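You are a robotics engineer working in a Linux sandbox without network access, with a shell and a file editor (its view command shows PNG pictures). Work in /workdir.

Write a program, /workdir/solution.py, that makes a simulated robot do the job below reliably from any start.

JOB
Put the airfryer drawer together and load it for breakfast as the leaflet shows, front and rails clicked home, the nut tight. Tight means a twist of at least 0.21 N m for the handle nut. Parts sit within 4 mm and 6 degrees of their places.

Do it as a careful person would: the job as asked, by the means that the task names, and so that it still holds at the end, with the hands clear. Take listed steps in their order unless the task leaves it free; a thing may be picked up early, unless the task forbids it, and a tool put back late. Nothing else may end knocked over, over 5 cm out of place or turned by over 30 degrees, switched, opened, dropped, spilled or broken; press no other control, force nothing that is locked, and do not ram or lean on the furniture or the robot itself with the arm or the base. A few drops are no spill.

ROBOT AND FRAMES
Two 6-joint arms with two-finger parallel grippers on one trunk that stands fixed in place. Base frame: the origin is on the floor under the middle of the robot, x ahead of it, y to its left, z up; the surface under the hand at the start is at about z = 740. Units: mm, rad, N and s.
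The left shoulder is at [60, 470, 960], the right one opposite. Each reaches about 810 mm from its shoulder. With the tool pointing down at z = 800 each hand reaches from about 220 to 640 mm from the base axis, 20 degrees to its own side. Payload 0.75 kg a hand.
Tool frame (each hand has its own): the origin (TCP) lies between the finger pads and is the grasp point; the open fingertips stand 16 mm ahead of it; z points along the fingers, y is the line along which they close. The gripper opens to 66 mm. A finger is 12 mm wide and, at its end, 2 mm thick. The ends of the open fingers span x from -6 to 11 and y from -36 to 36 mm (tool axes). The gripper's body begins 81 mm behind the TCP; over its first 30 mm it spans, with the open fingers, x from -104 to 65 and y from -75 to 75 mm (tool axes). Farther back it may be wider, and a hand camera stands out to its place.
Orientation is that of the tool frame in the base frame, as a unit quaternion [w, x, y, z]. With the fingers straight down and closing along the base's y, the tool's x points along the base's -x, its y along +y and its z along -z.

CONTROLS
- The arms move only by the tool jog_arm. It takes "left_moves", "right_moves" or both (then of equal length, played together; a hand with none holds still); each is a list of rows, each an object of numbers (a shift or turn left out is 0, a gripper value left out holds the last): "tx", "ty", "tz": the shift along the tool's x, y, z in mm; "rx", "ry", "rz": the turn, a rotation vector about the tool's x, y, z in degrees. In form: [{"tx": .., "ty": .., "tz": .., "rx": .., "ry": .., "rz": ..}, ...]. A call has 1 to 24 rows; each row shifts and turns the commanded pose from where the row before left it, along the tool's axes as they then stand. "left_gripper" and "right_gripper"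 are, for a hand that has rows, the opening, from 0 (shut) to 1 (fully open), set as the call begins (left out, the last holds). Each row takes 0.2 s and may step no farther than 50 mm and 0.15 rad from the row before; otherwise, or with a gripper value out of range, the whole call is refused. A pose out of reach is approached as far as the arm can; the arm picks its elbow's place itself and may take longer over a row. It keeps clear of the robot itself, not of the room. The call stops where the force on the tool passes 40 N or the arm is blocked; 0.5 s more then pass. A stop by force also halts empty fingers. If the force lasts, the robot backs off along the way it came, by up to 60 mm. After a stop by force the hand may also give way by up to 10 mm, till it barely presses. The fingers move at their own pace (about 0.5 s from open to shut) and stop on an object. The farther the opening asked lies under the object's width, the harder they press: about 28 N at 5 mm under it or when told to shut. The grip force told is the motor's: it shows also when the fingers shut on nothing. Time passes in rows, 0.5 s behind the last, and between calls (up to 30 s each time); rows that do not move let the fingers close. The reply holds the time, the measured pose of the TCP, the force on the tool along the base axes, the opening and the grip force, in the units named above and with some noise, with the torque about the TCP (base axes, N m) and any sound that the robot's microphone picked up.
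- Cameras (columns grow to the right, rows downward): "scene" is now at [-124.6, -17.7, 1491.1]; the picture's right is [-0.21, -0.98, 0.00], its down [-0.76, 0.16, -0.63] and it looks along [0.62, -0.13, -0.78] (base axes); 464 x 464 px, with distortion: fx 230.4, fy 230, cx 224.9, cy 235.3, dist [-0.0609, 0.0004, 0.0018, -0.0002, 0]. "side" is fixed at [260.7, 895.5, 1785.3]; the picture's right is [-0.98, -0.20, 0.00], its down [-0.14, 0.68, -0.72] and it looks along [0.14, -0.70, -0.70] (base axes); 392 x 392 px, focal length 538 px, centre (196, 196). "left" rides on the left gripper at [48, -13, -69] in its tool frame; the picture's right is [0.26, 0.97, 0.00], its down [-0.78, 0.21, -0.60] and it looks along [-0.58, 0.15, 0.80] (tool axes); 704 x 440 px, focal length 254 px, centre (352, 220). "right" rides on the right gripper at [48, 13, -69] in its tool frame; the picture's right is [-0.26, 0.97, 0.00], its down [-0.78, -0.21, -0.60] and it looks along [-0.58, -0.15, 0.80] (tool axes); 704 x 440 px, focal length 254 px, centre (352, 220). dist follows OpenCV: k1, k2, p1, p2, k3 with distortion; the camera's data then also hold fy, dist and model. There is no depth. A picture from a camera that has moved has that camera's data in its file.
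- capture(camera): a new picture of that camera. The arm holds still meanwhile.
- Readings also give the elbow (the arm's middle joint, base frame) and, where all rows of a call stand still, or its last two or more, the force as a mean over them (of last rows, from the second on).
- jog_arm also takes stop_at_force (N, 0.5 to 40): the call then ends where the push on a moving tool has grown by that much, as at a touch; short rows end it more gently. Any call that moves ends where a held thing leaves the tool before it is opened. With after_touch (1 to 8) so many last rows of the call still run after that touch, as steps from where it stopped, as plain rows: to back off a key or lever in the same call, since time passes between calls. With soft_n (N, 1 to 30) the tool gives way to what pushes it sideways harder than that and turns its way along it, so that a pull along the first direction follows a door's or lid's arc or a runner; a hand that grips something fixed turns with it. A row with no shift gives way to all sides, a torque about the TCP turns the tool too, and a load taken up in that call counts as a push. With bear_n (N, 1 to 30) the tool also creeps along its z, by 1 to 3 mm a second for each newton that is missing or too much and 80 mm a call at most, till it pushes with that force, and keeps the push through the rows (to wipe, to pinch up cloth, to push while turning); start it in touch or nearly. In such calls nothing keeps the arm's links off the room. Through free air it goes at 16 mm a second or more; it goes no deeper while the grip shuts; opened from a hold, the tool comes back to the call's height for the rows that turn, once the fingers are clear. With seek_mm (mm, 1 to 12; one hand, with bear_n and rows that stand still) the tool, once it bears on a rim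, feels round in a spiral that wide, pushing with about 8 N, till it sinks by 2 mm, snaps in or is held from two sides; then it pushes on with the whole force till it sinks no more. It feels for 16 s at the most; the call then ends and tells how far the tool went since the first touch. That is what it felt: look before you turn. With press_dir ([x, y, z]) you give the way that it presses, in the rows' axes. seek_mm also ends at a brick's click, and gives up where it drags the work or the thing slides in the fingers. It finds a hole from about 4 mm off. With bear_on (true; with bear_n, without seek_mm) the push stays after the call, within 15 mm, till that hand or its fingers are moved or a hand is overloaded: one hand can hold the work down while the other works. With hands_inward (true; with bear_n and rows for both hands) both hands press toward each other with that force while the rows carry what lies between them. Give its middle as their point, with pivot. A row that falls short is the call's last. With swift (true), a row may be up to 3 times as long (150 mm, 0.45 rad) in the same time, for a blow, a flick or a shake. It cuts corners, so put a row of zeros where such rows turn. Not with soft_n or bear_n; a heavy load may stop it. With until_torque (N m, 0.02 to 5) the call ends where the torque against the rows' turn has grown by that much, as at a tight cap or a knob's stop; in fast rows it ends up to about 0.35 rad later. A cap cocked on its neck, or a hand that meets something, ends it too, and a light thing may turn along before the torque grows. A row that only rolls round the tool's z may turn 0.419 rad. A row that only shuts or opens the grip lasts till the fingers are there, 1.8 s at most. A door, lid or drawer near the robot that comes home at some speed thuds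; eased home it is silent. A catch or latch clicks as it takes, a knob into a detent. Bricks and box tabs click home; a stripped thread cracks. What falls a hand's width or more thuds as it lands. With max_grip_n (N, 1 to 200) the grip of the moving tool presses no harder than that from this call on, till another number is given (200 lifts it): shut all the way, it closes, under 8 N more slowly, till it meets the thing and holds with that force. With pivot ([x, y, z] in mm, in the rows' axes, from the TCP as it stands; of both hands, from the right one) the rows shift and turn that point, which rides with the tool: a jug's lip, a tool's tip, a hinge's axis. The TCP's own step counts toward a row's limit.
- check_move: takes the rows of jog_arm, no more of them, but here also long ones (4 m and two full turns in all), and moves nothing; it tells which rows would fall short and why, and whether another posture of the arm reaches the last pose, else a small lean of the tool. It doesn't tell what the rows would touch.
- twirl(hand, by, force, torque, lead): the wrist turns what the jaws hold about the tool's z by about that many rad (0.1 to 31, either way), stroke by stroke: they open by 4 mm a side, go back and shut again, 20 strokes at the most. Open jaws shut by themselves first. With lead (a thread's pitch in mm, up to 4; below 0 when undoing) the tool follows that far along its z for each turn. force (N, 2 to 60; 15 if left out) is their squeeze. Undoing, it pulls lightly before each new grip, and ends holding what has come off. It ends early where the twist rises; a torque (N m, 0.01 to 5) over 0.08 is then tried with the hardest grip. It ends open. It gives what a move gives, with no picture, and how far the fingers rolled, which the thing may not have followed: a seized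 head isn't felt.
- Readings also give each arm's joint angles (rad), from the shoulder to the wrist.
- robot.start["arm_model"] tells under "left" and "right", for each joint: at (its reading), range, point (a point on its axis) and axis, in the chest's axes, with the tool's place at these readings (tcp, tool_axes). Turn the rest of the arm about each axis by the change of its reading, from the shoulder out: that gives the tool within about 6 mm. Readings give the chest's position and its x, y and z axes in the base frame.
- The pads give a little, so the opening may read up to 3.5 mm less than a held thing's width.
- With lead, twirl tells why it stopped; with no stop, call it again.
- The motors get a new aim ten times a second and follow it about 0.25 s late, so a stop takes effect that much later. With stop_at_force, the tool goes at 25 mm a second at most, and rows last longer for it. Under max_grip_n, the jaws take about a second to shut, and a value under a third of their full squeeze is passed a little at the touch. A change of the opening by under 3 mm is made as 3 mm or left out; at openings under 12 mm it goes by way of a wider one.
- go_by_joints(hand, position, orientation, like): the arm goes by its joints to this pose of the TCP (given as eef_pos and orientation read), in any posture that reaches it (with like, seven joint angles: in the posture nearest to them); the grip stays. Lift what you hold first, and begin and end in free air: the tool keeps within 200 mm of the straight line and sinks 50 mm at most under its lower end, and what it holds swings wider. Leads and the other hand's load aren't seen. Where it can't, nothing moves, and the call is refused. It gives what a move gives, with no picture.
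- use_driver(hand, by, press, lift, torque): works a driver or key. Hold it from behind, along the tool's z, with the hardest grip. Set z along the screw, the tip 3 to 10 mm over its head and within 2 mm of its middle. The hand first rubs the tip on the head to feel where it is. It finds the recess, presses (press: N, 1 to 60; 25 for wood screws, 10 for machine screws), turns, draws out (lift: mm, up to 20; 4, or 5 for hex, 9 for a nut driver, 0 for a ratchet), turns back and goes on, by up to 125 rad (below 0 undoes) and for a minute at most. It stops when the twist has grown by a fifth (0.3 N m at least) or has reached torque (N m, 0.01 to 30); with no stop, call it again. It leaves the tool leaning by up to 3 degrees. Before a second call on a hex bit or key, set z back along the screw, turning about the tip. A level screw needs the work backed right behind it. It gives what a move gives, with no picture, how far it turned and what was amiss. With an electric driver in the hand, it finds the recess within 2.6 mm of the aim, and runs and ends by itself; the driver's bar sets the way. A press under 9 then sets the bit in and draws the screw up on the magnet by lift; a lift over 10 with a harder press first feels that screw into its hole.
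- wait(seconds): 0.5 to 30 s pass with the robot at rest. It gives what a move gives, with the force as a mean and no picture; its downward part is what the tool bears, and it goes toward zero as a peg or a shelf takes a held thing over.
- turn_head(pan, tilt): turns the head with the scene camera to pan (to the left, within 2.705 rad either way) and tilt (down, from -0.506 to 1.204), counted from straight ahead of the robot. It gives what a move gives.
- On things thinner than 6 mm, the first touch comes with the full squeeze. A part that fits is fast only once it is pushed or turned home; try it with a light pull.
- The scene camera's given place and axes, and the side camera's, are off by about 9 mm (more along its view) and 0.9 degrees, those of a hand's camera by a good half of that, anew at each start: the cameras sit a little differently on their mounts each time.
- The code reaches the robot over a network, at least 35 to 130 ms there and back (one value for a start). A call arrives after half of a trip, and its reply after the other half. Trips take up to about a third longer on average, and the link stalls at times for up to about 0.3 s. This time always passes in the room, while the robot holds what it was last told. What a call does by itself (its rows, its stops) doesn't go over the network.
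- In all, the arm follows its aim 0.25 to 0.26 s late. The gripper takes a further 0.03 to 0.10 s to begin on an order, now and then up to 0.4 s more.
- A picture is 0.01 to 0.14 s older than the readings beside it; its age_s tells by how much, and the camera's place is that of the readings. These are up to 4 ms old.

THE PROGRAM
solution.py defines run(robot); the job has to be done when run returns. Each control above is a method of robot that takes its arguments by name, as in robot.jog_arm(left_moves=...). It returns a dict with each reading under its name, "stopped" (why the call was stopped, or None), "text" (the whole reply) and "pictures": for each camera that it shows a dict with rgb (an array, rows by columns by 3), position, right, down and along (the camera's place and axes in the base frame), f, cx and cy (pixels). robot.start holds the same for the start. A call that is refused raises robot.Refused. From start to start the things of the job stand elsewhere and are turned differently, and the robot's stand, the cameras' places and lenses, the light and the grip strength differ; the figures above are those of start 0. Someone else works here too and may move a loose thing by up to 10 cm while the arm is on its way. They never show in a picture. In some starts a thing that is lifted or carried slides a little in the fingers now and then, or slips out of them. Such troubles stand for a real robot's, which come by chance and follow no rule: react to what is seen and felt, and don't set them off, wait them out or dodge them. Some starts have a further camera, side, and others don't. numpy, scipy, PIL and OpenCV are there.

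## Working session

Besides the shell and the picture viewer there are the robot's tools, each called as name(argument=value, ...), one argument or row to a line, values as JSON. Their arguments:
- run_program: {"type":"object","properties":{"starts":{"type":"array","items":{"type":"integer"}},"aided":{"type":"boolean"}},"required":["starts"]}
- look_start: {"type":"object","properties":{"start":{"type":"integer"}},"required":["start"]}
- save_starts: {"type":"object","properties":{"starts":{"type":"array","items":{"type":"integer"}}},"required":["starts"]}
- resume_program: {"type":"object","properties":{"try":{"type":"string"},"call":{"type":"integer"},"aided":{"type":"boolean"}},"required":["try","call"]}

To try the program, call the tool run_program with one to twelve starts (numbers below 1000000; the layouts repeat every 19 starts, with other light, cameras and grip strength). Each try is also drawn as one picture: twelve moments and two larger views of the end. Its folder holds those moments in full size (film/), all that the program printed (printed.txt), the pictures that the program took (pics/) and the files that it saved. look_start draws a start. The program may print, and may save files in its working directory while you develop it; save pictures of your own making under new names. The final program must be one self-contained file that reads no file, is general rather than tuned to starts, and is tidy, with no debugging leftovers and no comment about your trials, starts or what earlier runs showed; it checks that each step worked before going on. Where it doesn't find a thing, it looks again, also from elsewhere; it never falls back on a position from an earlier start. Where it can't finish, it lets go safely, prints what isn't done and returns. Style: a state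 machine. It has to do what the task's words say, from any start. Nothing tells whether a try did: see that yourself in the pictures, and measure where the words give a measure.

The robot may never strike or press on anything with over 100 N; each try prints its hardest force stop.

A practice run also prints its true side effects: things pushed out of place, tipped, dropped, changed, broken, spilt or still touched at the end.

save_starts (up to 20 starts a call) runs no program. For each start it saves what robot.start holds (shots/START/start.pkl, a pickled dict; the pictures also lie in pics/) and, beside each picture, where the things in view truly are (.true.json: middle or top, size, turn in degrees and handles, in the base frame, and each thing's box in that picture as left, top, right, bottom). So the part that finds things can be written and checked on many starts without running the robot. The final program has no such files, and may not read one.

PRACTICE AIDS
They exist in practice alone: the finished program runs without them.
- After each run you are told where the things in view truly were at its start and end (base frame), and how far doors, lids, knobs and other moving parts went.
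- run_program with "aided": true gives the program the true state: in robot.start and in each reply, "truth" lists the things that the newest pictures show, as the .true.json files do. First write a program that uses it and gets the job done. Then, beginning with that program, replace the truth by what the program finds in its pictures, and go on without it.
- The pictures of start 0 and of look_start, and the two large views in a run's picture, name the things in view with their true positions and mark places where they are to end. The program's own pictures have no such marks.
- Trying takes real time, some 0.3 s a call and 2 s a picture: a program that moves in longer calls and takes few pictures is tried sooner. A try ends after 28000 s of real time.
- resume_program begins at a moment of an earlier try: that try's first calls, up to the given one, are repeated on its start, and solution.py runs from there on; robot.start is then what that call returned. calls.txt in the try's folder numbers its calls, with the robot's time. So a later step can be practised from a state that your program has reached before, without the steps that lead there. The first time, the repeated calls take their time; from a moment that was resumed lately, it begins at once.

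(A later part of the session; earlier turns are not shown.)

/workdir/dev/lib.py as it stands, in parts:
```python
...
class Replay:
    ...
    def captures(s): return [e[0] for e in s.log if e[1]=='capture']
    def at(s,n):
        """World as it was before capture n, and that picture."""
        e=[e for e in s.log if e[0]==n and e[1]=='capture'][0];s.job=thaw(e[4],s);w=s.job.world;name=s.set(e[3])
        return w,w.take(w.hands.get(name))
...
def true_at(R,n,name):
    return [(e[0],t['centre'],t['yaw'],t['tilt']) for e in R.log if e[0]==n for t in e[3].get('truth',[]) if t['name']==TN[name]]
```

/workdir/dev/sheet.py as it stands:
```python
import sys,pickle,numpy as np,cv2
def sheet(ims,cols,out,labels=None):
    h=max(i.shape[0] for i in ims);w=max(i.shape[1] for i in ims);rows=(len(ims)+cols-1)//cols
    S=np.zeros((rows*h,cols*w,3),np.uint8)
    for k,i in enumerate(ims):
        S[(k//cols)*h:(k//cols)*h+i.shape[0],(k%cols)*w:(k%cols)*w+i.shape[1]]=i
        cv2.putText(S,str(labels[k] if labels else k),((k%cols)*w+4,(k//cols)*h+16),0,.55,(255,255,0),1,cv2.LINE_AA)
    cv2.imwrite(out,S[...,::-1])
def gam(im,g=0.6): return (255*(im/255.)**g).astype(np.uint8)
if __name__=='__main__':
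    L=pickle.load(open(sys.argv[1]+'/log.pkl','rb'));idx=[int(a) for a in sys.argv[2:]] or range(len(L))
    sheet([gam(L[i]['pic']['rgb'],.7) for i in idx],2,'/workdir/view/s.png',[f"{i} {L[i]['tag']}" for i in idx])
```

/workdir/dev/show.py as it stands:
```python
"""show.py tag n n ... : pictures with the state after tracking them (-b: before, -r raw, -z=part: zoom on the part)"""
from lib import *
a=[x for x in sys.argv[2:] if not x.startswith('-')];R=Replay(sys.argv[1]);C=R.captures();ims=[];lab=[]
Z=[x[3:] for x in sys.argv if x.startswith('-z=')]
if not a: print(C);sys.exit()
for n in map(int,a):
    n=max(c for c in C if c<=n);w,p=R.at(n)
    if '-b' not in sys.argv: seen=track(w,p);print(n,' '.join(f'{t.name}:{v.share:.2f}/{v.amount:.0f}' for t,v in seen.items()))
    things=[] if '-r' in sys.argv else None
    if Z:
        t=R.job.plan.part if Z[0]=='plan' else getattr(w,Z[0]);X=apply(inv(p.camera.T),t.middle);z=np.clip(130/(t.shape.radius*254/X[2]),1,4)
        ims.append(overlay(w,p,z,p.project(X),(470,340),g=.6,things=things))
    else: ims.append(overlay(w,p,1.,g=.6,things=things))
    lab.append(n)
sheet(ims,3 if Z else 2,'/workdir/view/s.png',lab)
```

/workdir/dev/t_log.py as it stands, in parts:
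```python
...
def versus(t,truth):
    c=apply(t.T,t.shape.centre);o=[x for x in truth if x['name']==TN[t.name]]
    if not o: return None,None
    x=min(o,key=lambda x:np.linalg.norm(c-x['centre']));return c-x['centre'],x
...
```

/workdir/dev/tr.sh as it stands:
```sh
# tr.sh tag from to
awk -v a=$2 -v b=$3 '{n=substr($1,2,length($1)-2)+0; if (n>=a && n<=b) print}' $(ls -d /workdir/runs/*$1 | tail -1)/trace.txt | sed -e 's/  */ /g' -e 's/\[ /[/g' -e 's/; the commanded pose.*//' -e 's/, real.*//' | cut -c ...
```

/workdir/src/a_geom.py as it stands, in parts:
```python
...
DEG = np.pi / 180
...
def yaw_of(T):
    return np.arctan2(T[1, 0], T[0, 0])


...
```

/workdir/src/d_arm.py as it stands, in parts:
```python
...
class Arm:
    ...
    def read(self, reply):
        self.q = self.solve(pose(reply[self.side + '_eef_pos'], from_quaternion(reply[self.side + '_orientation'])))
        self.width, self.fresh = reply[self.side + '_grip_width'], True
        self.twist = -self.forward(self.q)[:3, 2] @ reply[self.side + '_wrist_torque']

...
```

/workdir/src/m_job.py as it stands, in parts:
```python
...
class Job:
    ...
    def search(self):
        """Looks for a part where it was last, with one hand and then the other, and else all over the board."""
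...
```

```bash
cd /workdir/dev; export OMP_NUM_THREADS=1 OPENBLAS_NUM_THREADS=1 PYTHONPATH=.:$PYTHONPATH; cat > tmp.py <<'E'
from lib import *
R=Replay('040_start206')
for e in R.log:
    if 936<=e[0]<=992:
        r=e[3]
        if e[1]!='capture' and (e[2].get('bear_n') or 939<=e[0]<=945): print(e[0],e[1],e[2].get('bear_n'),r.get('heard'),r['right_eef_pos'],r['right_wrist_force'],r['right_wrist_torque'],r['right_grip_width'])
        if e[0] in(937,946,949,952,955,956,972,982,985,988,991): print(e[0],[x[1:] for x in true_at(R,e[0],'rail')],[x[1:] for x in true_at(R,e[0],'pan')])
E
python3 tmp.py; python3 show.py 040_start206 937 946 955 991 -r
```

```text
937 [([438.0, -62.0, 847.0], -3.0, 0), ([394.0, 492.0, 761.0], 3.0, 0)] [([429.0, 18.0, 789.0], 177.0, 0)]
939 jog_arm None None [441.2, -69.1, 854.5] [-10.9, -12.7, 0.5] [-0.12, 0.04, -0.09] 9.8
940 jog_arm None None [440.2, -68.7, 848.8] [-11.1, -12.9, -0.2] [0.04, -0.1, 0.12] 9.8
941 jog_arm None None [441.5, -67.9, 847.9] [12.2, 14.3, -2.1] [-0.14, 0.13, -0.05] 9.8
942 jog_arm None None [442.3, -68.1, 847.2] [3.2, 3.2, 3.0] [-0.14, 0.1, -0.02] 9.8
943 jog_arm None None [441.3, -68.8, 842.3] [-4.3, -4.5, 3.0] [-0.1, 0.02, 0.02] 9.8
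944 jog_arm None None [441.8, -67.9, 841.7] [0.1, -0.6, 5.3] [-0.1, -0.01, -0.03] 9.8
945 jog_arm None None [442.1, -68.1, 839.6] [0.5, 1.5, 5.9] [-0.11, -0.05, -0.04] 9.8
946 [([439.0, -61.0, 830.0], -3.0, 2), ([394.0, 492.0, 761.0], 3.0, 0)] [([429.0, 18.0, 789.0], 177.0, 0)]
947 jog_arm 20.0 None [443.0, -67.9, 838.6] [-2.7, -2.0, 22.0] [-0.25, 0.43, 0.01] 9.8
949 [([440.0, -61.0, 830.0], -3.0, 2), ([394.0, 492.0, 761.0], 3.0, 0)] [([429.0, 18.0, 789.0], 177.0, 0)]
950 jog_arm 26.0 None [445.4, -67.9, 835.5] [-6.8, -8.3, 23.4] [-0.49, 0.49, 0.04] 9.9
952 [([441.0, -60.0, 830.0], -3.0, 2), ([394.0, 492.0, 761.0], 3.0, 0)] [([429.0, 18.0, 789.0], 177.0, 0)]
953 jog_arm 30.0 None [450.7, -68.1, 827.1] [-3.1, -5.4, 19.0] [-0.31, 0.37, 0.06] 10.7
955 [([442.0, -60.0, 830.0], -3.0, 2), ([394.0, 492.0, 761.0], 3.0, 0)] [([429.0, 19.0, 789.0], 177.0, 0)]
956 [([442.0, -60.0, 830.0], -3.0, 2), ([394.0, 492.0, 761.0], 3.0, 0)] [([429.0, 19.0, 789.0], 177.0, 0)]
972 [([438.0, -61.0, 849.0], -4.0, 2), ([394.0, 492.0, 761.0], 3.0, 0)] [([429.0, 19.0, 789.0], 177.0, 0)]
982 [([439.0, -60.0, 830.0], -3.0, 2), ([394.0, 492.0, 761.0], 3.0, 0)] [([429.0, 19.0, 789.0], 177.0, 0)]
983 jog_arm 20.0 None [450.6, -67.6, 822.4] [-8.3, -8.5, 20.4] [-0.22, 0.25, 0.04] 9.8
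985 [([440.0, -60.0, 830.0], -3.0, 4), ([394.0, 493.0, 761.0], 3.0, 0)] [([430.0, 19.0, 789.0], 177.0, 0)]
986 jog_arm 26.0 None [455.4, -67.5, 813.5] [-5.4, -5.8, 18.3] [-0.14, 0.21, 0.09] 7.0
988 [([442.0, -61.0, 830.0], -3.0, 4), ([394.0, 493.0, 761.0], 3.0, 0)] [([430.0, 19.0, 789.0], 177.0, 0)]
989 jog_arm 30.0 None [461.2, -68.4, 801.8] [-4.0, -4.2, 18.2] [-0.36, 0.25, 0.05] 4.3
991 [([443.0, -60.0, 830.0], -3.0, 2), ([394.0, 493.0, 761.0], 3.0, 0)] [([430.0, 19.0, 789.0], 177.0, 0)]
937 board:0.85/27 pan:0.80/66 front:0.80/40 plate:0.82/60 nut:0.83/12 teal mould:0.78/31 teal mould:0.61/12 orange mould:0.76/31 spit:0.84/9 spit:0.84/11 spit:0.86/10 handle:0.82/29 rail:0.80/81
946 plate:0.80/79 teal mould:0.73/26 teal mould:0.65/10 orange mould:0.62/39 orange mould:0.71/42 spit:0.78/12 spit:0.83/31 spit:0.84/15 spit:0.83/34 rail:0.81/99
955 pan:0.49/6 plate:0.79/82 teal mould:0.70/30 orange mould:0.60/33 orange mould:0.69/44 spit:0.83/24 spit:0.84/12 spit:0.82/33 rail:0.61/98
991 pan:0.40/16 plate:0.71/64 teal mould:0.74/25 orange mould:0.58/31 orange mould:0.69/42 spit:0.84/9 spit:0.80/25 rail:0.54/49
```

View /workdir/view/s.png

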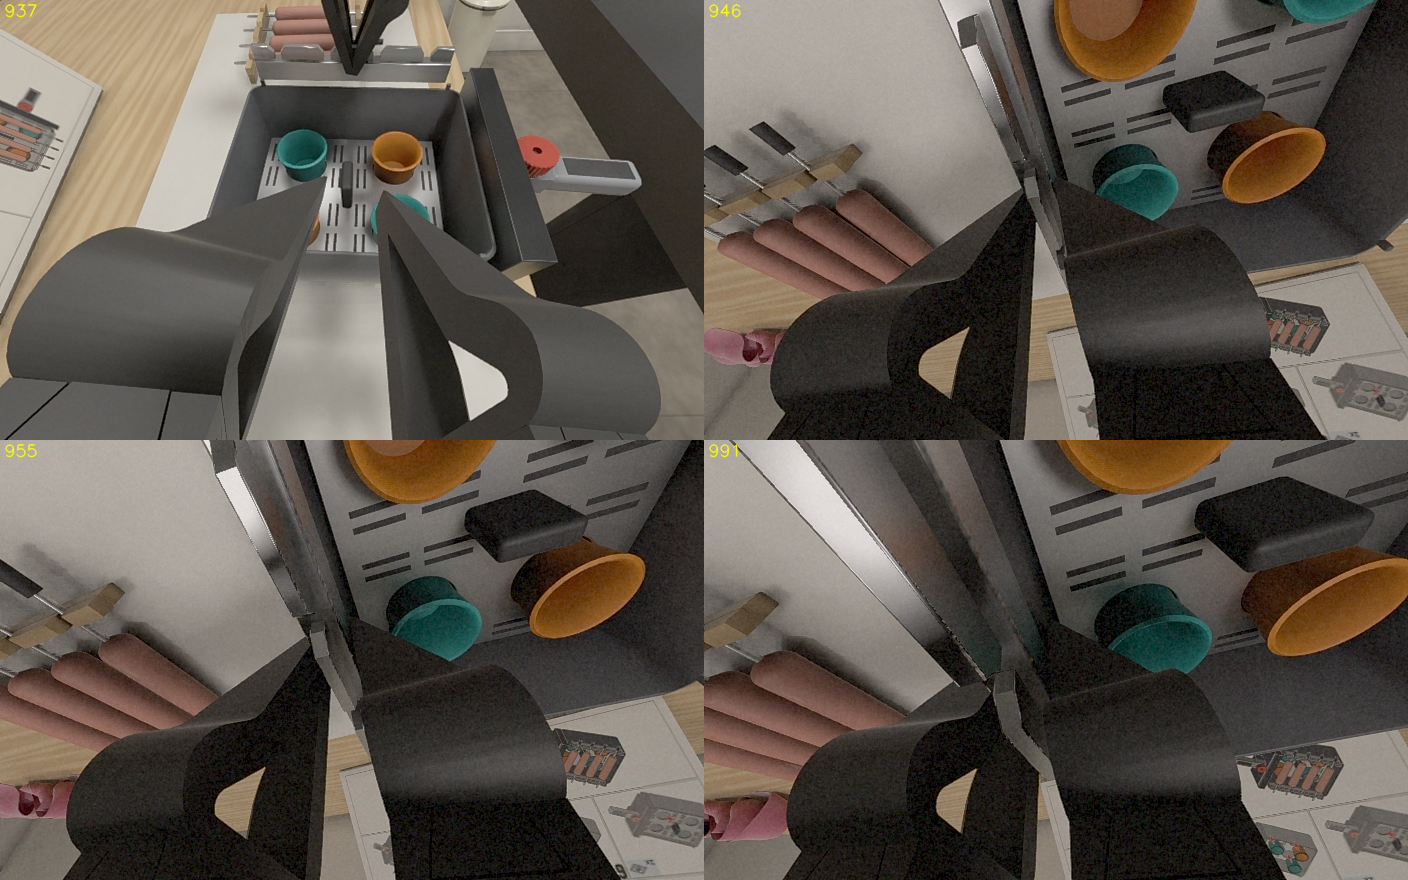

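```bash
cd /workdir/dev; cat > clicks.py <<'E'
import glob,re,sys
for f in sorted(glob.glob('/workdir/runs/0[34]*/trace.txt')):
    if f.split('/')[-2][:3]<sys.argv[1]: continue
    L=open(f).read().split('\n');out=[]
    for i,l in enumerate(L):
        if '== push_home' in l:
            m=re.search(r'(front|rail):\S+ .*?seat \[(.*?)\] rot\[(.*?)\]',L[i-1]+'')
            if not m: continue
            j=i+1;n=0;heard=False
            early=any('snap' in x for x in L[i-4:i])
            while j<len(L) and '==' not in L[j]:
                n+='look' in L[j];heard|='snap' in L[j];j+=1
            s=[float(x) for x in m[2].split()];r=[float(x) for x in m[3].split()]
            name='rail' if 'rail:' in L[i-1].split('seat')[0].split()[-1] else 'front'
            out.append(f"{name[0]}(x{s[0]:.1f} z{s[2]:.1f} p{r[1]:.1f} {'E' if early else n if heard else 'NO'})")
    print(f.split('/')[-2][-8:],' '.join(out))
E
python3 clicks.py 037
```

```text
start208 
start208 
start200 f(x0.6 z0.8 p0.3 1)
start201 f(x2.1 z0.5 p0.3 E) r(x0.9 z2.8 p-0.2 1) r(x-2.2 z1.5 p0.8 1)
start202 f(x-3.6 z8.0 p0.9 1) r(x0.5 z2.5 p-0.1 1) r(x0.2 z0.6 p-0.9 1)
start203 f(x0.1 z3.5 p-0.3 1)
start204 f(x-1.0 z-0.0 p0.1 NO)
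start205 f(x1.6 z-0.1 p-0.4 E) r(x-0.1 z2.2 p0.1 1) r(x-2.7 z0.4 p3.5 1)
start206 f(x0.0 z-0.9 p0.5 E) r(x-1.1 z3.5 p1.6 NO) r(x-0.9 z3.4 p1.7 NO) r(x-0.8 z4.0 p2.1 NO) r(x-1.9 z3.5 p2.3 NO) r(x-1.6 z0.7 p0.5 1) r(x-0.8 z4.1 p1.7 NO) r(x0.6 z2.2 p1.6 1)
start207 f(x-2.8 z1.6 p0.7 1) r(x1.2 z-4.0 p-5.5 E) r(x0.2 z3.0 p-1.5 NO) r(x-1.7 z-3.8 p2.7 NO)
start210 f(x-0.0 z-0.2 p0.7 E) r(x0.4 z2.8 p-0.3 1) r(x-0.3 z1.7 p0.0 1)
start211 f(x0.5 z3.3 p-0.8 2) r(x-0.6 z1.8 p0.3 1) r(x-1.0 z4.7 p1.4 1)
start212 f(x-5.7 z5.0 p0.2 1) r(x-0.1 z3.1 p-0.2 1) r(x-0.5 z1.3 p0.8 1)
start213 f(x-1.1 z-0.5 p-0.2 E) r(x0.3 z3.7 p-0.5 1) r(x-1.7 z0.3 p2.8 E)
```

```bash
cd /workdir/dev; sh tr.sh 040_start210 715 812 400 | sed -e 's/board:[^ ]* //' -e 's/spit:[^ ]* //g' -e 's/front:[^ ]* //' -e 's/handle:[^ ]* //' | cut -c1-200 | head -70
```

```text
[715] == check (1223 s
[716] look l pan:0.87/40 plate:0.82/101 mould:0.72/51 
[716] sits teal mould [0.2 0.2 1.9] rot[0.5 -0. -0. ]
[716] == fetch teal mould cost 0.1 left tilt -10 at [-21.1 0. 33. ] final (1223 s
[719] look l mould:0.70/57 rail:0.80/49 
[721] look l mould:0.72/66 rail:0.80/41 
[727] closed 3.0 [0.8 -0. -0.4] rot[-0. 0.2 0. ]
[729] look l mould:0.71/62 rail:0.80/50 grip [-0.5 -0.3 -0. ] rot[-0.8 0.4 0.1] w3.0
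[729] == fit_in teal mould (1246 s
[732] look l pan:0.52/74 plate:0.85/63 mould:0.72/65 seat [-0.8 -3.6 37.8] rot[0.1 0.2 -0.2] grip [-0.7 -0.3 0.4] rot[-0.8 0.6 0.1] w3.0
[732] vagueness 0.57
[732] == insert (1255 s
[736] look l pan:0.50/64 plate:0.86/59 mould:0.69/65 seat [-1.5 -0.5 19. ] rot[-0.1 0.3 0.3] grip [-0.7 -0.3 0.3] rot[-0.6 0.5 0.2] w3.0
[738] look l pan:0.50/64 plate:0.86/61 mould:0.66/66 seat [-0.4 -3.5 18.6] rot[-3.7 0. 0.2] grip [-1. -0.4 -0.3] rot[-0.5 -3.1 0.7] w3.0
[741] look l pan:0.54/58 plate:0.85/61 mould:0.72/65 seat [-0.1 2.9 20.8] rot[3.6 0.1 0.7] grip [-1.1 -0.3 0.3] rot[-0.4 0.6 1.2] w3.0
[741] !! insert: the teal mould does not come into line with its seat
[741] == recover (1268 s
[742] look l pan:0.53/58 plate:0.85/63 mould:0.68/67 seat [-0.1 2.8 20.7] rot[3.5 0.1 0.9] grip [-1.2 -0.2 0.3] rot[-0.3 0.6 1.4] w3.0
[744] look l pan:0.59/64 plate:0.84/82 mould:0.71/67 seat [-1.1 3.2 49.6] rot[3.2 0.2 1.4] grip [-1.3 -0.2 0.3] rot[-0.3 0.7 1.7] w3.0
[744] == think_again (1273 s
[744] == fit_in teal mould (1273 s
[746] look l pan:0.52/64 plate:0.84/74 mould:0.71/65 seat [1.3 0.9 38.3] rot[0. 0.3 0.3] grip [-1.4 -0.2 0.3] rot[-0.2 0.7 1.8] w3.0
[746] vagueness 0.54
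[746] == insert (1275 s
[750] look l pan:0.47/67 plate:0.86/53 mould:0.71/65 seat [1.9 -3.3 18.4] rot[-0.5 -0.4 0.2] grip [-1.5 -0.3 0.3] rot[-0.2 0.6 2.1] w3.0
[754] look l pan:0.50/59 plate:0.85/67 mould:0.69/65 seat [-0.1 1. 20.6] rot[0.3 -0.1 0.2] grip [-1.5 -0.3 0.4] rot[-0.1 0.7 2.1] w3.0
[762] sink 18:-0.2,-0.5,-1.0 15:-2.1,1.1,2.0 12:1.0,-1.2,-2.3 9:0.1,0.5,-0.0 5:-1.2,0.7,2.1 2:-1.7,0.4,0.3 -1:-1.7,0.1,2.8 -4:-2.0,0.3,5.5
[763] look l pan:0.43/52 plate:0.86/43 mould:0.64/51 seat [0.2 -0.5 1.7] rot[-0.3 -0.2 0.6] grip [-1.7 -0.4 0.2] rot[-0.7 0.3 2.6] w3.0
[763] == release (1295 s
[765] == check (1300 s
[766] look l pan:0.56/93 plate:0.82/90 mould:0.71/50 
[766] sits teal mould [0.2 -0.3 1.9] rot[0.2 -0.9 -0. ]
[766] == fetch orange mould cost 0.1 left tilt 0 at [5.5 -20.4 33. ] final (1300 s
[769] look l mould:0.65/57 
[771] look l mould:0.73/64 
[777] closed 3.3 [-0.8 0. 0.6] rot[0. -0.2 0. ]
[779] look l mould:0.72/65 grip [0.1 -0.3 0.7] rot[-0.4 -0.7 0.4] w3.3
[779] == fit_in orange mould (1321 s
[782] look l pan:0.65/48 plate:0.75/86 mould:0.75/64 seat [5.3 2. 42.3] rot[0.5 -0.1 -0.7] grip [0.1 -0.3 0.8] rot[-0.4 -0.8 0.2] w3.3
[782] vagueness 0.69
[782] == insert (1329 s
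[784] look l pan:0.46/45 plate:0.73/91 mould:0.73/64 seat [-0.6 0.5 20.5] rot[0.2 0.5 0.6] grip [0.1 -0.3 0.9] rot[-0.3 -0.7 0.2] w3.3
[788] look l pan:0.51/45 plate:0.74/91 mould:0.70/64 seat [2.7 1.5 20. ] rot[2.1 -4. -0.8] grip [0.4 -0.5 0. ] rot[-1.3 -5. -0.3] w3.3
[791] look l pan:0.48/47 plate:0.70/91 mould:0.66/66 seat [3.6 0.6 18.8] rot[-0.1 -4.7 -0.6] grip [0.5 -0.7 -0.2] rot[-0.1 -9.4 -0.5] w3.3
[791] !! insert: the orange mould does not come into line with its seat
[791] == recover (1342 s
[792] look l pan:0.50/47 plate:0.73/83 mould:0.64/67 seat [3.9 0.7 19.9] rot[0.3 -4.5 -0.5] grip [0. -1.2 0.6] rot[-0.6 -9.3 -0.4] w3.3
[794] look l pan:0.60/47 plate:0.73/80 mould:0.71/33 mould:0.67/68 seat [-0.5 -0.6 50.6] rot[-0.7 0.5 0.7] grip [0.1 -0.5 0.4] rot[-0.9 -4.2 0.2] w3.3
[794] == think_again (1347 s
[794] == fit_in orange mould (1347 s
[796] look l pan:0.57/47 plate:0.76/85 mould:0.72/28 mould:0.73/65 seat [-1.9 0.9 36.9] rot[-1.3 3. 0.9] grip [0. -0.3 0.8] rot[-0.3 -0.9 0.5] w3.3
[796] vagueness 0.58
[796] == insert (1350 s
[800] look l pan:0.52/42 plate:0.75/90 mould:0.72/25 mould:0.72/64 seat [-2.4 2.3 22.1] rot[0.6 0.5 0.1] grip [-0.1 -0.3 0.9] rot[-0.3 -0.8 0.5] w3.3
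[802] look l pan:0.55/45 plate:0.74/90 mould:0.69/64 seat [2.8 1.4 19.5] rot[1.6 -3.7 -1.1] grip [0.3 -0.4 0.2] rot[-0.9 -4.9 -0. ] w3.3
[806] look l pan:0.51/47 plate:0.72/92 mould:0.72/66 seat [-2.8 -1.7 21. ] rot[-1.5 3.5 0.4] grip [0.2 -0.3 0.7] rot[-0.4 -1. 0. ] w3.3
[806] !! insert: the orange mould does not come into line with its seat
[806] == recover (1364 s
[807] look l pan:0.54/47 plate:0.74/93 mould:0.71/64 seat [-2.9 -1.8 21.1] rot[-1.8 3.6 0.8] grip [0.1 -0.2 0.7] rot[-0.2 -0.9 0.3] w3.3
[809] look l pan:0.63/48 plate:0.76/82 mould:0.71/33 mould:0.74/64 seat [-1.1 -3.9 50.4] rot[-1.9 3.4 0.6] grip [0.1 -0.3 0.8] rot[-0.3 -0.8 0.4] w3.3
[809] == think_again (1369 s
[809] == set_down orange mould (1369 s
[812] look l mould:0.75/64 rail:0.74/31 grip [0.2 -0.3 0.6] rot[-0.3 -1. 0.2] w3.3
```

```bash
cd /workdir/dev; export OMP_NUM_THREADS=1 OPENBLAS_NUM_THREADS=1 PYTHONPATH=.:$PYTHONPATH; python3 show.py 040_start210 784 788 791 738 736 741 -z=plan; cat ../src/f_sight.py | sed -n 95,222p
```

```text
784 pan:0.46/45 front:0.73/38 plate:0.73/91 teal mould:0.75/22 orange mould:0.73/64
788 pan:0.51/45 front:0.70/15 plate:0.74/91 teal mould:0.76/24 orange mould:0.70/64
791 pan:0.48/47 front:0.75/37 plate:0.70/91 teal mould:0.67/24 orange mould:0.66/66 orange mould:0.80/8
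738 pan:0.50/64 plate:0.86/61 teal mould:0.66/66
736 pan:0.50/64 plate:0.86/59 teal mould:0.69/65
741 pan:0.54/58 plate:0.85/61 teal mould:0.72/65

    def match(self, edges, poses, blur):
        """How well edges lie on the picture's own, for each of many poses of their frame in the camera's."""
        scores = []
        for T in np.array_split(poses.astype(np.float32), len(poses) // 2000 + 1):
            turn = T[:, :3, :3].transpose(0, 2, 1)
            X = edges.point.astype(np.float32) @ turn + T[:, None, :3, 3]
            across = np.cross(X, edges.along.astype(np.float32) @ turn)
            across *= np.sign(np.sum(across * (edges.out.astype(np.float32) @ turn), -1, keepdims=True))
            way = np.round(np.arctan2(across[..., 1], across[..., 0]) * BINS / (2 * np.pi)).astype(int)
            layer = np.where(edges.tone == 0, BINS + way % BINS, (way + (edges.tone > 0) * (BINS // 2)) % BINS)
            uv = self.project(X)
            pixel = np.clip(uv + .5, 0, self.size - 1).astype(int)
            near = np.exp(-.5 * np.square(self.gaps[layer, pixel[..., 1], pixel[..., 0]] / blur))
            scores.append(np.where(self.free(uv), near, .35) @ edges.weight / edges.weight.sum())
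        return np.concatenate(scores)


class Edges:
    """Samples of edges in some frame: each one's point, direction, way out of the part, tone and weight."""

    def __init__(self, point, along, out, tone, weight):
        self.point, self.along, self.out, self.tone, self.weight = point, along, out, tone, weight

    def __len__(self):
        return len(self.point)

    def pick(self, chosen):
        return Edges(self.point[chosen], self.along[chosen], self.out[chosen], self.tone[chosen], self.weight[chosen])

    def thinned(self, most):
        """At most so many samples of equal weight."""
        total = np.cumsum(self.weight)
        if len(self) <= most:
            return self
        few = self.pick(np.searchsorted(total, (np.arange(most) + .5) / most * total[-1]))
        few.weight = np.full(most, total[-1] / most)
        return few

    def moved(self, T):
        return Edges(apply(T, self.point), self.along @ T[:3, :3].T, self.out @ T[:3, :3].T, self.tone, self.weight)

    @staticmethod
    def joined(many):
        return Edges(*(np.concatenate([getattr(e, key) for e in many]) for key in ('point', 'along', 'out', 'tone', 'weight')))


def edges_of(shape, eye, focal):
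    """The edges that a shape shows to an eye in its frame, weighted by their length in pixels."""
    view = eye - shape.point
    first, second = np.sum(unit(view) * shape.n1, 1), np.sum(unit(view) * shape.n2, 1)
    mark = shape.sharp < 0
    crease = (first > 0) & (second > 0) & (shape.sharp > 0)
    pixels = focal * shape.length * np.linalg.norm(np.cross(unit(view), shape.along), axis=1) / np.linalg.norm(view, axis=1)
    edges = Edges(shape.point, shape.along, shape.n1 * ~mark[:, None] + shape.n2, np.where(crease, 0, shape.tone),
                  np.where(crease, shape.sharp, 1) * shape.weight * np.minimum(pixels, 8) / 8)
    edges = edges.pick(np.where(mark, first > .15, crease | (first * second < 0)))
    return edges.pick(~shape.hides(eye, edges.point))


def finger_edges(width, eye):
    """The edges of both fingers in the tool's frame, but for the inner ones of a finger that turns its face away."""
    rows = []
    for k in (1, -1):
        for n, (a, b, out) in enumerate(FINGER_EDGES):
            if n == 2 or k * eye[1] < width / 2 - 8:
                for t in np.linspace(.04, .96, 5 if n == 0 else 14):
                    rows.append(np.r_[(a + (b - a) * t + [0, width / 2, 0]) * [1, k, 1], unit(b - a) * [1, k, 1], out])
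    rows = np.array(rows)
    return Edges(rows[:, :3], rows[:, 3:6], rows[:, 6:], np.full(len(rows), -1), np.ones(len(rows)))


class Trace:
    """The edges of one frame in one picture, as the filter now has them, and the picture's edges beside them."""

    def __init__(self, picture, frame, edges, reach=0):
        C, room = picture.camera.T, edges.moved(frame.T)
        X = apply(inv(C), room.point)
        uv = picture.project(X)
        along = unit(picture.project(X + .1 * room.along @ C[:3, :3]) - uv)
        normal = along[:, ::-1] * [-1, 1]
        normal *= np.sign(np.sum(normal * (picture.project(X + .1 * room.out @ C[:3, :3]) - uv), 1) + 1e-12)[:, None]
        slope = picture.focal[0] / X[:, 2:] * np.c_[normal, -np.sum(normal * X[:, :2], 1) / X[:, 2]] @ C[:3, :3].T
        self.J, self.weight, self.uv = np.c_[slope, np.cross(room.point - CENTRE, slope)], edges.weight, uv
        self.G = frame.motion() - picture.camera.motion()
        if reach:
            self.place, self.clear = picture.edges_across(uv, normal, edges.tone, reach)

    def doubt(self, P):
        """By how many pixels the edges may be off."""
        return np.sqrt(np.average(np.sum(self.J @ (self.G @ P @ self.G.T) * self.J, 1), weights=self.weight))

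    def pull(self, shift, blur):
        """Where the picture's edges draw each sample from the given shift, and how surely."""
        off = self.place - shift[:, None]
        near = self.clear * np.exp(-.5 * np.square(off / blur))
        total = near.sum(1)
        return shift + (near * off).sum(1) / (total + 1e-9), total / (total + .15)


def fit(known, picture, edges, start=None, doubt=None):
    """Updates the filter so that the edges of some frames lie on the picture's; tells what share of each does."""
    prior, frames = known.x.copy(), list(edges)
    if start is not None:
        known.x = start.copy()
    blurs = np.array([np.clip(doubt or Trace(picture, f, edges[f]).doubt(known.P), 1.2, 7) for f in frames])
    while True:
        traces = [Trace(picture, f, edges[f], int(2.5 * b + 1.5)) for f, b in zip(frames, blurs)]
        G = np.vstack([t.G for t in traces])
        cross = known.P @ G.T
        S, linear, shift = G @ cross, G @ (known.x - prior), np.zeros(len(G))
        for _ in range(4):
            H, b, support = np.zeros((len(G), len(G))), np.zeros(len(G)), {}
            for k, (frame, trace, blur) in enumerate(zip(frames, traces, blurs)):
                own = slice(6 * k, 6 * k + 6)
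                target, sure = trace.pull(trace.J @ shift[own], blur)
                support[frame] = float(np.average(sure, weights=trace.weight))
                weight = sure * trace.weight / blur ** 2 / (1 + trace.weight.sum() / 150)
                H[own, own], b[own] = trace.J.T @ (trace.J * weight[:, None]), trace.J.T @ (weight * target)
            gain = np.linalg.inv(np.eye(len(G)) + H @ S)
            change = cross @ (gain @ (b + H @ linear))
            shift = G @ change - linear
        known.x = prior + change
        if blurs.max() <= .8:
            P = known.P - cross @ gain @ H @ cross.T
            known.P = (P + P.T) / 2
            return support
        blurs = np.maximum(blurs * .72, .8)
```

View /workdir/view/s.png

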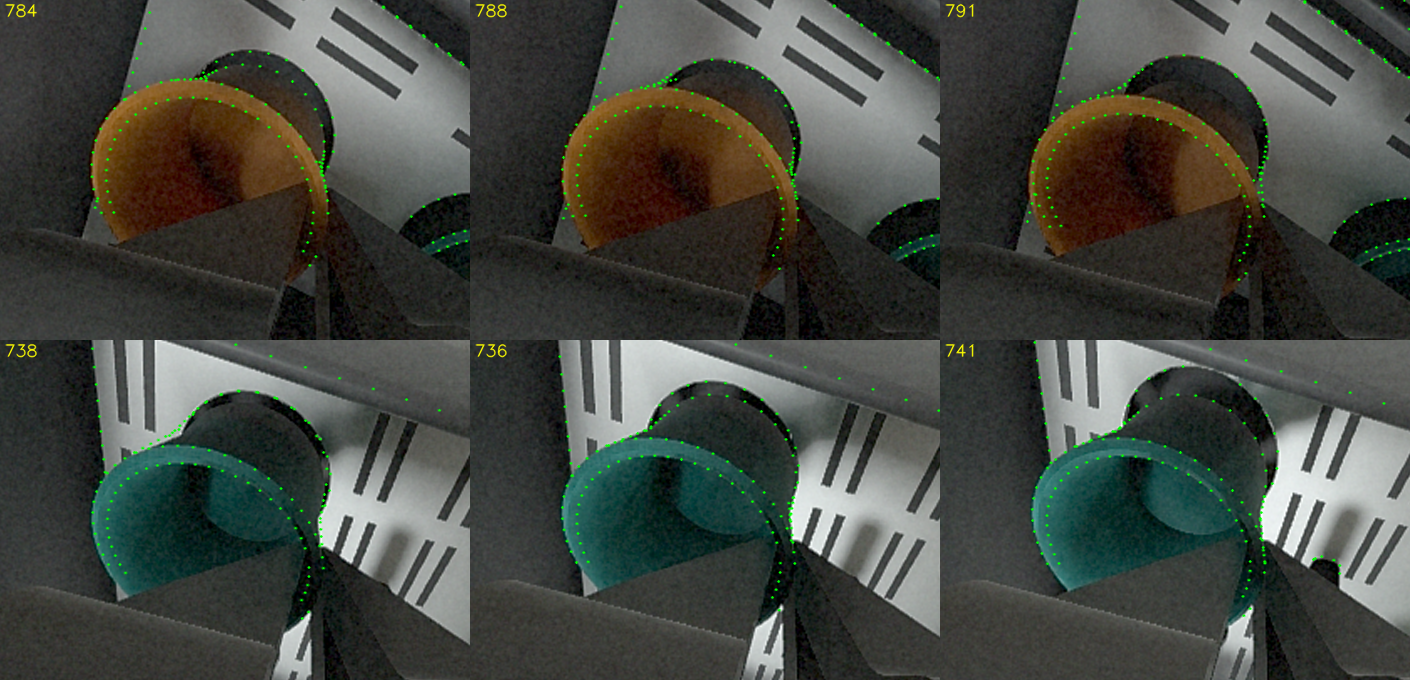

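```bash
cd /workdir/dev; f(){ sh tr.sh $1 $2 $3 400 | sed -e 's/board:[^ ]* //' -e "$4" | cut -c1-190; }; f 040_start202 226 275 's/\(spit\|mould\|rail\|plate\):[^ ]* //g' | head -34; echo; f 040_start210 1098 1120 's/\(mould\|plate\|front\|handle\):[^ ]* //g'
```

```text
[226] look l pan:0.43/33 front:0.40/81 handle:0.75/32 seat [16.6 -4.1 38.8] rot[-0.9 0.4 -0. ]
[227] look r handle:0.79/112 seat [17.1 -3.4 39. ] rot[-0.8 0.4 0.1] grip [-0.8 0.1 0.3] rot[0. -0.7 -0.1] w24.0
[227] == insert (450 s
[231] look l pan:0.43/33 front:0.29/64 handle:0.75/32 seat [2.9 -1.4 35.4] rot[-0.2 -0.2 0.3]
[232] look r handle:0.78/111 seat [3.6 -1.4 36.1] rot[0.3 -0.4 0.1] grip [-0.8 0. 0.4] rot[-0. -0.8 -0.1] w24.0
[236] look l pan:0.45/33 front:0.28/64 handle:0.74/31 seat [3.3 -1.1 34.9] rot[-0.2 -0.2 0.4]
[237] look r handle:0.78/111 seat [3.4 -0.5 35.2] rot[0.2 -0.1 0.3] grip [-0.8 0. 0.3] rot[-0.1 -0.8 -0.1] w24.0
[241] look l pan:0.46/33 front:0.28/63 handle:0.75/31 seat [3.1 -1.8 34.8] rot[-0.3 -0. 0.4]
[242] look r handle:0.78/111 seat [3.4 -0.7 34.9] rot[0.1 -0.1 0.5] grip [-0.8 0. 0.3] rot[-0.1 -0.8 -0.1] w24.0
[242] !! insert: the handle does not come into line with its seat
[242] == recover (469 s
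[243] look r handle:0.78/111 seat [3.4 -0.6 34.9] rot[0.2 -0. 0.5] grip [-0.8 0. 0.3] rot[-0.2 -0.7 -0.1] w24.0
[245] look r front:0.22/35 handle:0.77/112 seat [-7.8 3.2 63. ] rot[0.4 0.3 -0.5] grip [-0.8 0.1 0.3] rot[-0.1 -0.8 -0.1] w24.0
[245] == think_again (473 s
[245] == fit_in handle (473 s
[247] look r handle:0.77/111 seat [1.6 0.5 43.9] rot[-0.2 0.8 -0.7] grip [-0.8 0. 0.3] rot[-0.2 -0.5 -0.1] w24.0
[247] vagueness 2.03
[249] look l pan:0.43/32 front:0.26/68 handle:0.74/33 seat [1.5 -0.3 44.1] rot[-0.5 0.8 -0.7]
[250] look r handle:0.77/111 seat [1.8 0.5 44.1] rot[-0.3 0.9 -0.6] grip [-0.9 0. 0.3] rot[-0.1 -0.4 -0.1] w24.0
[250] == insert (480 s
[254] look l pan:0.46/32 front:0.27/65 handle:0.21/32 seat [1.9 -2.3 37.7] rot[-0.3 0.2 0.4]
[255] look r handle:0.76/111 seat [0.8 -1.2 41.9] rot[0.3 8.5 0.1] grip [-2. -0.1 0.5] rot[-0.7 7.9 -0.3] w24.0
[259] look l pan:0.42/26 front:0.28/62 handle:0.20/31 seat [1.2 -1.3 36.7] rot[-0.2 0. 0.1]
[260] look r handle:0.79/117 seat [-0.7 -0.4 41.7] rot[0.2 9.8 -0. ] grip [-2.7 -0.1 0.4] rot[-1.3 17.7 -0.5] w24.3
[264] look l front:0.29/60 handle:0.22/30 seat [0.2 0. 34.1] rot[0. -0.2 0.1]
[265] look r handle:0.55/118 seat [-1.3 1.5 39.2] rot[-1. 7.2 0. ] grip [-4.3 -0.1 1.3] rot[-0. 25.2 -0.7] w24.3
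[265] !! insert: the handle does not come into line with its seat
[265] == recover (501 s
[266] look r handle:0.80/116 seat [-3.7 1.6 42. ] rot[0. 14.3 0.3] grip [-4.2 -0.1 0.6] rot[-1.1 32.4 -0.6] w24.3
[268] look r handle:0.81/117 seat [-12.3 7.6 61.2] rot[1.7 14.6 -0.2] grip [-4.2 -0.1 0.4] rot[-1.3 32.2 -0.6] w24.3
[268] == think_again (506 s
[268] == set_down handle (506 s
[272] look r handle:0.80/115 grip [-3.9 -0.1 0.2] rot[-1.3 32. -0.6] w24.3
[274] look l pan:0.40/30 front:0.39/85 

[1098] look l pan:0.68/43 spit:0.84/39 spit:0.82/34 rail:0.82/59 seat [4.3 -1.1 31.9] rot[0.1 -2.9 0.3]
[1099] look r pan:0.82/31 spit:0.85/30 spit:0.80/37 spit:0.81/71 rail:0.81/31 rail:0.85/40 seat [4.7 -2. 31.9] rot[-0.1 -5.1 0.2] grip [-0.3 -0.9 1.2] rot[-7.1 0.4 -2.5] w21.3
[1099] == insert (1839 s
[1103] look l pan:0.69/40 spit:0.85/36 spit:0.84/29 rail:0.81/59 seat [0.1 1.5 13.4] rot[0.4 0.1 0.3]
[1104] look r pan:0.80/34 spit:0.84/29 spit:0.84/29 spit:0.81/69 rail:0.84/41 seat [0.3 0.5 13.4] rot[0.6 0.7 0.2] grip [-0.4 -0.8 1. ] rot[-6.7 0.5 -2.3] w21.3
[1108] look l pan:0.71/40 spit:0.85/36 spit:0.83/29 rail:0.80/59 seat [1.4 0.9 15.2] rot[0.1 -0.2 -0.1]
[1109] look r pan:0.79/34 spit:0.82/29 spit:0.84/30 spit:0.81/69 rail:0.84/38 seat [1.6 0.1 15. ] rot[0.1 1.5 -0.1] grip [-0.3 -0.5 1. ] rot[-5. 0.6 -1.6] w21.3
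[1112] look l pan:0.70/41 spit:0.85/35 spit:0.84/29 rail:0.78/60 seat [-0.8 -0.5 14.8] rot[-0.4 0.6 -0.3]
[1113] look r pan:0.82/33 spit:0.85/29 spit:0.84/29 spit:0.82/71 rail:0.84/40 seat [-0.1 -1.1 14.9] rot[-0.3 -3.2 -0.3] grip [-0.5 -1. 1.1] rot[-8.1 0.5 -2.8] w21.3
[1113] !! insert: the spit does not come into line with its seat
[1113] == recover (1854 s
[1114] look r pan:0.81/33 spit:0.85/29 spit:0.84/29 spit:0.82/68 rail:0.84/40 seat [-0.2 -1.1 14.7] rot[-0.1 -2.9 -0.3] grip [-0.4 -1. 0.9] rot[-7.9 0.7 -2.7] w21.3
[1116] look r pan:0.82/31 spit:0.81/33 spit:0.77/35 spit:0.80/69 rail:0.83/53 seat [-1.8 -2.8 41.7] rot[-0.1 -2.4 -0.3] grip [-0.3 -0.9 0.9] rot[-7.4 0.6 -2.6] w21.3
[1116] == think_again (1858 s
[1116] == fit_in spit (1858 s
[1118] look r pan:0.80/33 spit:0.82/31 spit:0.81/36 spit:0.81/71 rail:0.84/28 rail:0.84/42 seat [-0.5 -0.4 31.4] rot[-0. 0.7 0.1] grip [-0.3 -0.8 1. ] rot[-6.8 0.6 -2.4] w21.3
[1118] vagueness 3.43
[1120] look l pan:0.71/44 spit:0.84/26 spit:0.85/40 spit:0.85/31 rail:0.78/62 seat [-0.8 0.5 31.7] rot[0. 0.8 0.1]
```

```bash
cd /workdir/dev; export OMP_NUM_THREADS=1 OPENBLAS_NUM_THREADS=1 PYTHONPATH=.:$PYTHONPATH; f(){ sh tr.sh $1 $2 $3 400 | sed -e "$4" | cut -c1-190; }; f 040_start202 180 226 's/\(spit\|mould\|rail\|plate\):[^ ]* //g' | head -34; cat > tmp.py <<'E'
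from lib import *
R=Replay('040_start202')
for n in R.captures():
    if 170<n<228:
        w,p=R.at(n);tr=[e for e in R.log if e[0]==n][0][3]['truth'];d,x=versus(w.pan,tr)
        if x: print(n,x['centre'],x['yaw'],x['tilt'],d,f'{yaw_of(w.pan.T)/DEG:.1f}',true_at(R,n,'front')[:1])
E
python3 tmp.py; python3 show.py 040_start202 226 224
```

```text
[182] look l board:0.83/50 pan:0.69/37 front:0.62/96 seat [0.1 -1.5 33.3] rot[-0.1 -0.1 0.1]
[183] look r front:0.76/97 seat [1. -0.7 33.2] rot[0.6 -0.1 -0. ] grip [1.6 -0.2 -0. ] rot[-0.6 -4.1 -0.6] w19.5
[187] look l board:0.83/50 pan:0.69/38 front:0.64/93 seat [-0.6 -0.5 32.7] rot[-0.1 -0. 0.2]
[188] look r front:0.76/97 seat [-1.7 -0.6 32.2] rot[-0.6 0.4 1.1] grip [1.6 -0.2 0.1] rot[-1. -3.6 0.2] w19.5
[198] sink 29:-2.3,5.5,-15.8 26:-2.0,5.9,-12.5 23:-2.0,5.9,-9.3 20:-2.4,6.2,-6.1 17:-2.4,5.4,-2.8 14:-3.3,3.2,0.3 11:-3.6,3.3,-1.6 8:-3.7,2.9,0.6 5:-3.5,1.7,3.1 2:-4.3,-0.3,5.7
[199] look r front:0.74/96 seat [-3.6 6.8 8. ] rot[0.7 0.9 0.4] grip [1.9 -0.2 0.2] rot[-1.5 -4.5 0.2] w19.5
[199] == push_home (400 s
[200] jog_arm: None snap
[202] look r front:0.76/97 seat [2.4 7.4 6.6] rot[0.6 0.3 0.4] grip [2. -0.1 0.2] rot[-1. -4.6 0.2] w19.5
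[202] == release (403 s
[204] == check (406 s
[205] look l board:0.82/49 pan:0.67/29 front:0.60/95 
[206] look r pan:0.64/44 front:0.71/77 
[206] sits front [0.1 0.1 1.4] rot[-0.1 -0. -0.1]
[206] == fetch handle cost 0.1 right tilt 0 at [32. 0. 9.] final (406 s
[210] look r board:0.84/32 pan:0.33/27 handle:0.83/78 
[212] look r nut:0.83/35 handle:0.82/114 
[218] closed 24.0 [-1.1 0. -0.5] rot[0. -0.3 0. ]
[220] look r nut:0.84/34 handle:0.81/109 grip [-0.8 0. 0.1] rot[-0.4 -0.5 0. ] w24.0
[220] == fit_in handle (433 s
[223] look r board:0.81/37 handle:0.79/112 seat [17.3 -3.3 37.6] rot[-0.5 0.4 0.1] grip [-0.8 0. 0.3] rot[-0.1 -0.7 -0.1] w24.0
[223] vagueness 4.40
[226] look l board:0.79/39 pan:0.43/33 front:0.40/81 handle:0.75/32 seat [16.6 -4.1 38.8] rot[-0.9 0.4 -0. ]
172 [398.0, -16.0, 789.0] 168.0 0 [ 5.25 -5.11 -3.56] 168.5 [(172, [286.0, 8.0, 826.0], 168.0, 0)]
177 [398.0, -16.0, 789.0] 168.0 0 [ 5.68 -5.18 -3.57] 168.9 [(177, [286.0, 8.0, 826.0], 169.0, 0)]
178 [398.0, -16.0, 789.0] 168.0 0 [ 4.81 -5.64 -3.64] 168.5 [(178, [286.0, 8.0, 826.0], 169.0, 0)]
182 [398.0, -16.0, 789.0] 168.0 0 [ 4.81 -5.6  -3.63] 168.5 [(182, [287.0, 8.0, 826.0], 168.0, 1)]
183 [398.0, -16.0, 789.0] 168.0 0 [ 4.66 -5.78 -3.66] 168.4 [(183, [287.0, 8.0, 826.0], 168.0, 1)]
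187 [398.0, -16.0, 789.0] 168.0 0 [ 4.76 -5.77 -3.67] 168.5 [(187, [287.0, 7.0, 825.0], 169.0, 1)]
188 [398.0, -16.0, 789.0] 168.0 0 [ 4.8  -5.84 -3.72] 168.4 [(188, [288.0, 7.0, 825.0], 169.0, 1)]
199 [398.0, -17.0, 789.0] 168.0 0 [ 4.61 -4.77 -3.67] 168.5 [(199, [291.0, 6.0, 801.0], 168.0, 1)]
202 [398.0, -16.0, 789.0] 168.0 0 [ 5.71 -2.18 -3.65] 167.7 [(202, [291.0, 6.0, 800.0], 168.0, 0)]
205 [397.0, -16.0, 789.0] 168.0 0 [12.53 -2.   -3.65] 167.5 [(205, [290.0, 6.0, 800.0], 168.0, 0)]
206 [397.0, -16.0, 789.0] 168.0 0 [12.27 -7.93 -3.46] 168.3 [(206, [290.0, 6.0, 800.0], 168.0, 0)]
210 [397.0, -16.0, 789.0] 168.0 0 [11.87 -6.48 -3.28] 168.7 [(210, [290.0, 6.0, 800.0], 168.0, 0)]
212 [397.0, -16.0, 789.0] 168.0 0 [11.83 -6.42 -3.25] 168.6 [(212, [290.0, 6.0, 800.0], 168.0, 0)]
220 [397.0, -16.0, 789.0] 168.0 0 [11.87 -6.39 -3.24] 168.6 [(220, [290.0, 6.0, 800.0], 168.0, 0)]
223 [397.0, -16.0, 789.0] 168.0 0 [11.87 -6.4  -3.24] 168.6 [(223, [290.0, 6.0, 800.0], 168.0, 0)]
226 [397.0, -16.0, 789.0] 168.0 0 [11.96 -6.61 -3.24] 168.6 [(226, [290.0, 6.0, 800.0], 168.0, 0)]
227 [397.0, -16.0, 789.0] 168.0 0 [11.98 -6.8  -3.14] 168.6 [(227, [290.0, 6.0, 800.0], 168.0, 0)]
226 board:0.79/39 pan:0.43/33 front:0.40/81 teal mould:0.63/38 teal mould:0.66/9 orange mould:0.62/37 handle:0.75/32 rail:0.70/13
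223 board:0.81/37 pan:0.84/13 front:0.72/19 teal mould:0.72/27 orange mould:0.81/6 handle:0.79/112
```

View /workdir/view/s.png

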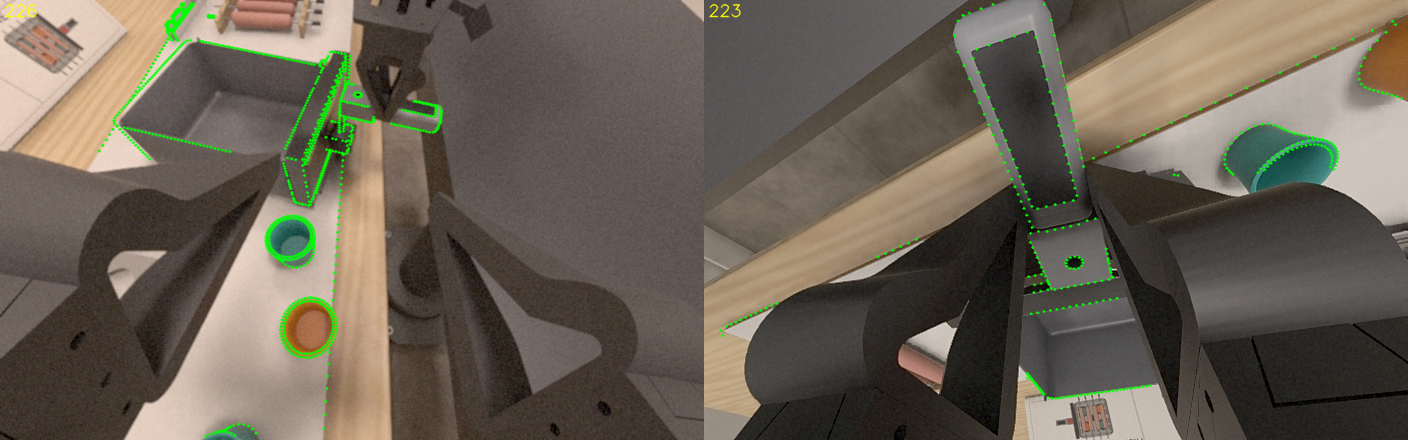

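```bash
cd /workdir/dev; export OMP_NUM_THREADS=1 OPENBLAS_NUM_THREADS=1 PYTHONPATH=.:$PYTHONPATH; f(){ sh tr.sh $1 $2 $3 400 | sed -e "$4" | cut -c1-190; }; f 040_start202 160 180 's/\(spit\|mould\|rail\|plate\):[^ ]* //g' | head -34; python3 show.py 040_start202 172 205 -z=front
```

```text
[163] look l board:0.83/50 pan:0.67/38 front:0.63/94 seat [-0.7 -0.4 31.7] rot[-0. 0.1 0. ]
[164] look r front:0.78/100 seat [2.5 -0.9 32.7] rot[0.5 -0. -0.4] grip [0.7 -0.2 -0.4] rot[-1.4 -0.2 -0.1] w19.5
[168] look l board:0.83/50 pan:0.69/37 front:0.62/94 seat [1.2 -1. 33. ] rot[0.2 -0.1 -0.1]
[169] look r front:0.78/98 seat [2.5 -0.9 33.1] rot[0.6 -0.2 -0.3] grip [0.9 -0.2 -0.3] rot[-1.2 -0.9 -0.3] w19.5
[171] sink 30:3.5,-2.1,3.3 27:3.0,-2.4,6.3
[172] look r front:0.76/98 seat [3.7 -1.6 33.3] rot[0.6 -0.6 -0.4] grip [1.1 -0.2 -0.3] rot[-0.8 -1.9 -0.4] w19.5
[173] == insert (373 s
[177] look l board:0.83/50 pan:0.70/34 front:0.60/97 seat [1.8 -2.2 33.8] rot[-0.2 -0.4 0.6]
[178] look r front:0.78/98 seat [1.8 -0.8 33.1] rot[0.6 -0.4 0.5] grip [1.4 -0.2 -0.2] rot[-0.7 -3. -0.6] w19.5
172 board:0.84/12 pan:0.83/11 front:0.76/98 teal mould:0.83/16 orange mould:0.82/18 rail:0.72/14
205 board:0.82/49 pan:0.67/29 front:0.60/95 nut:0.67/8 teal mould:0.76/28 teal mould:0.78/16 orange mould:0.72/29 spit:0.68/8 spit:0.68/15 spit:0.76/10 spit:0.72/11 handle:0.77/12 rail:0.61/20 rail:0.74/6
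```

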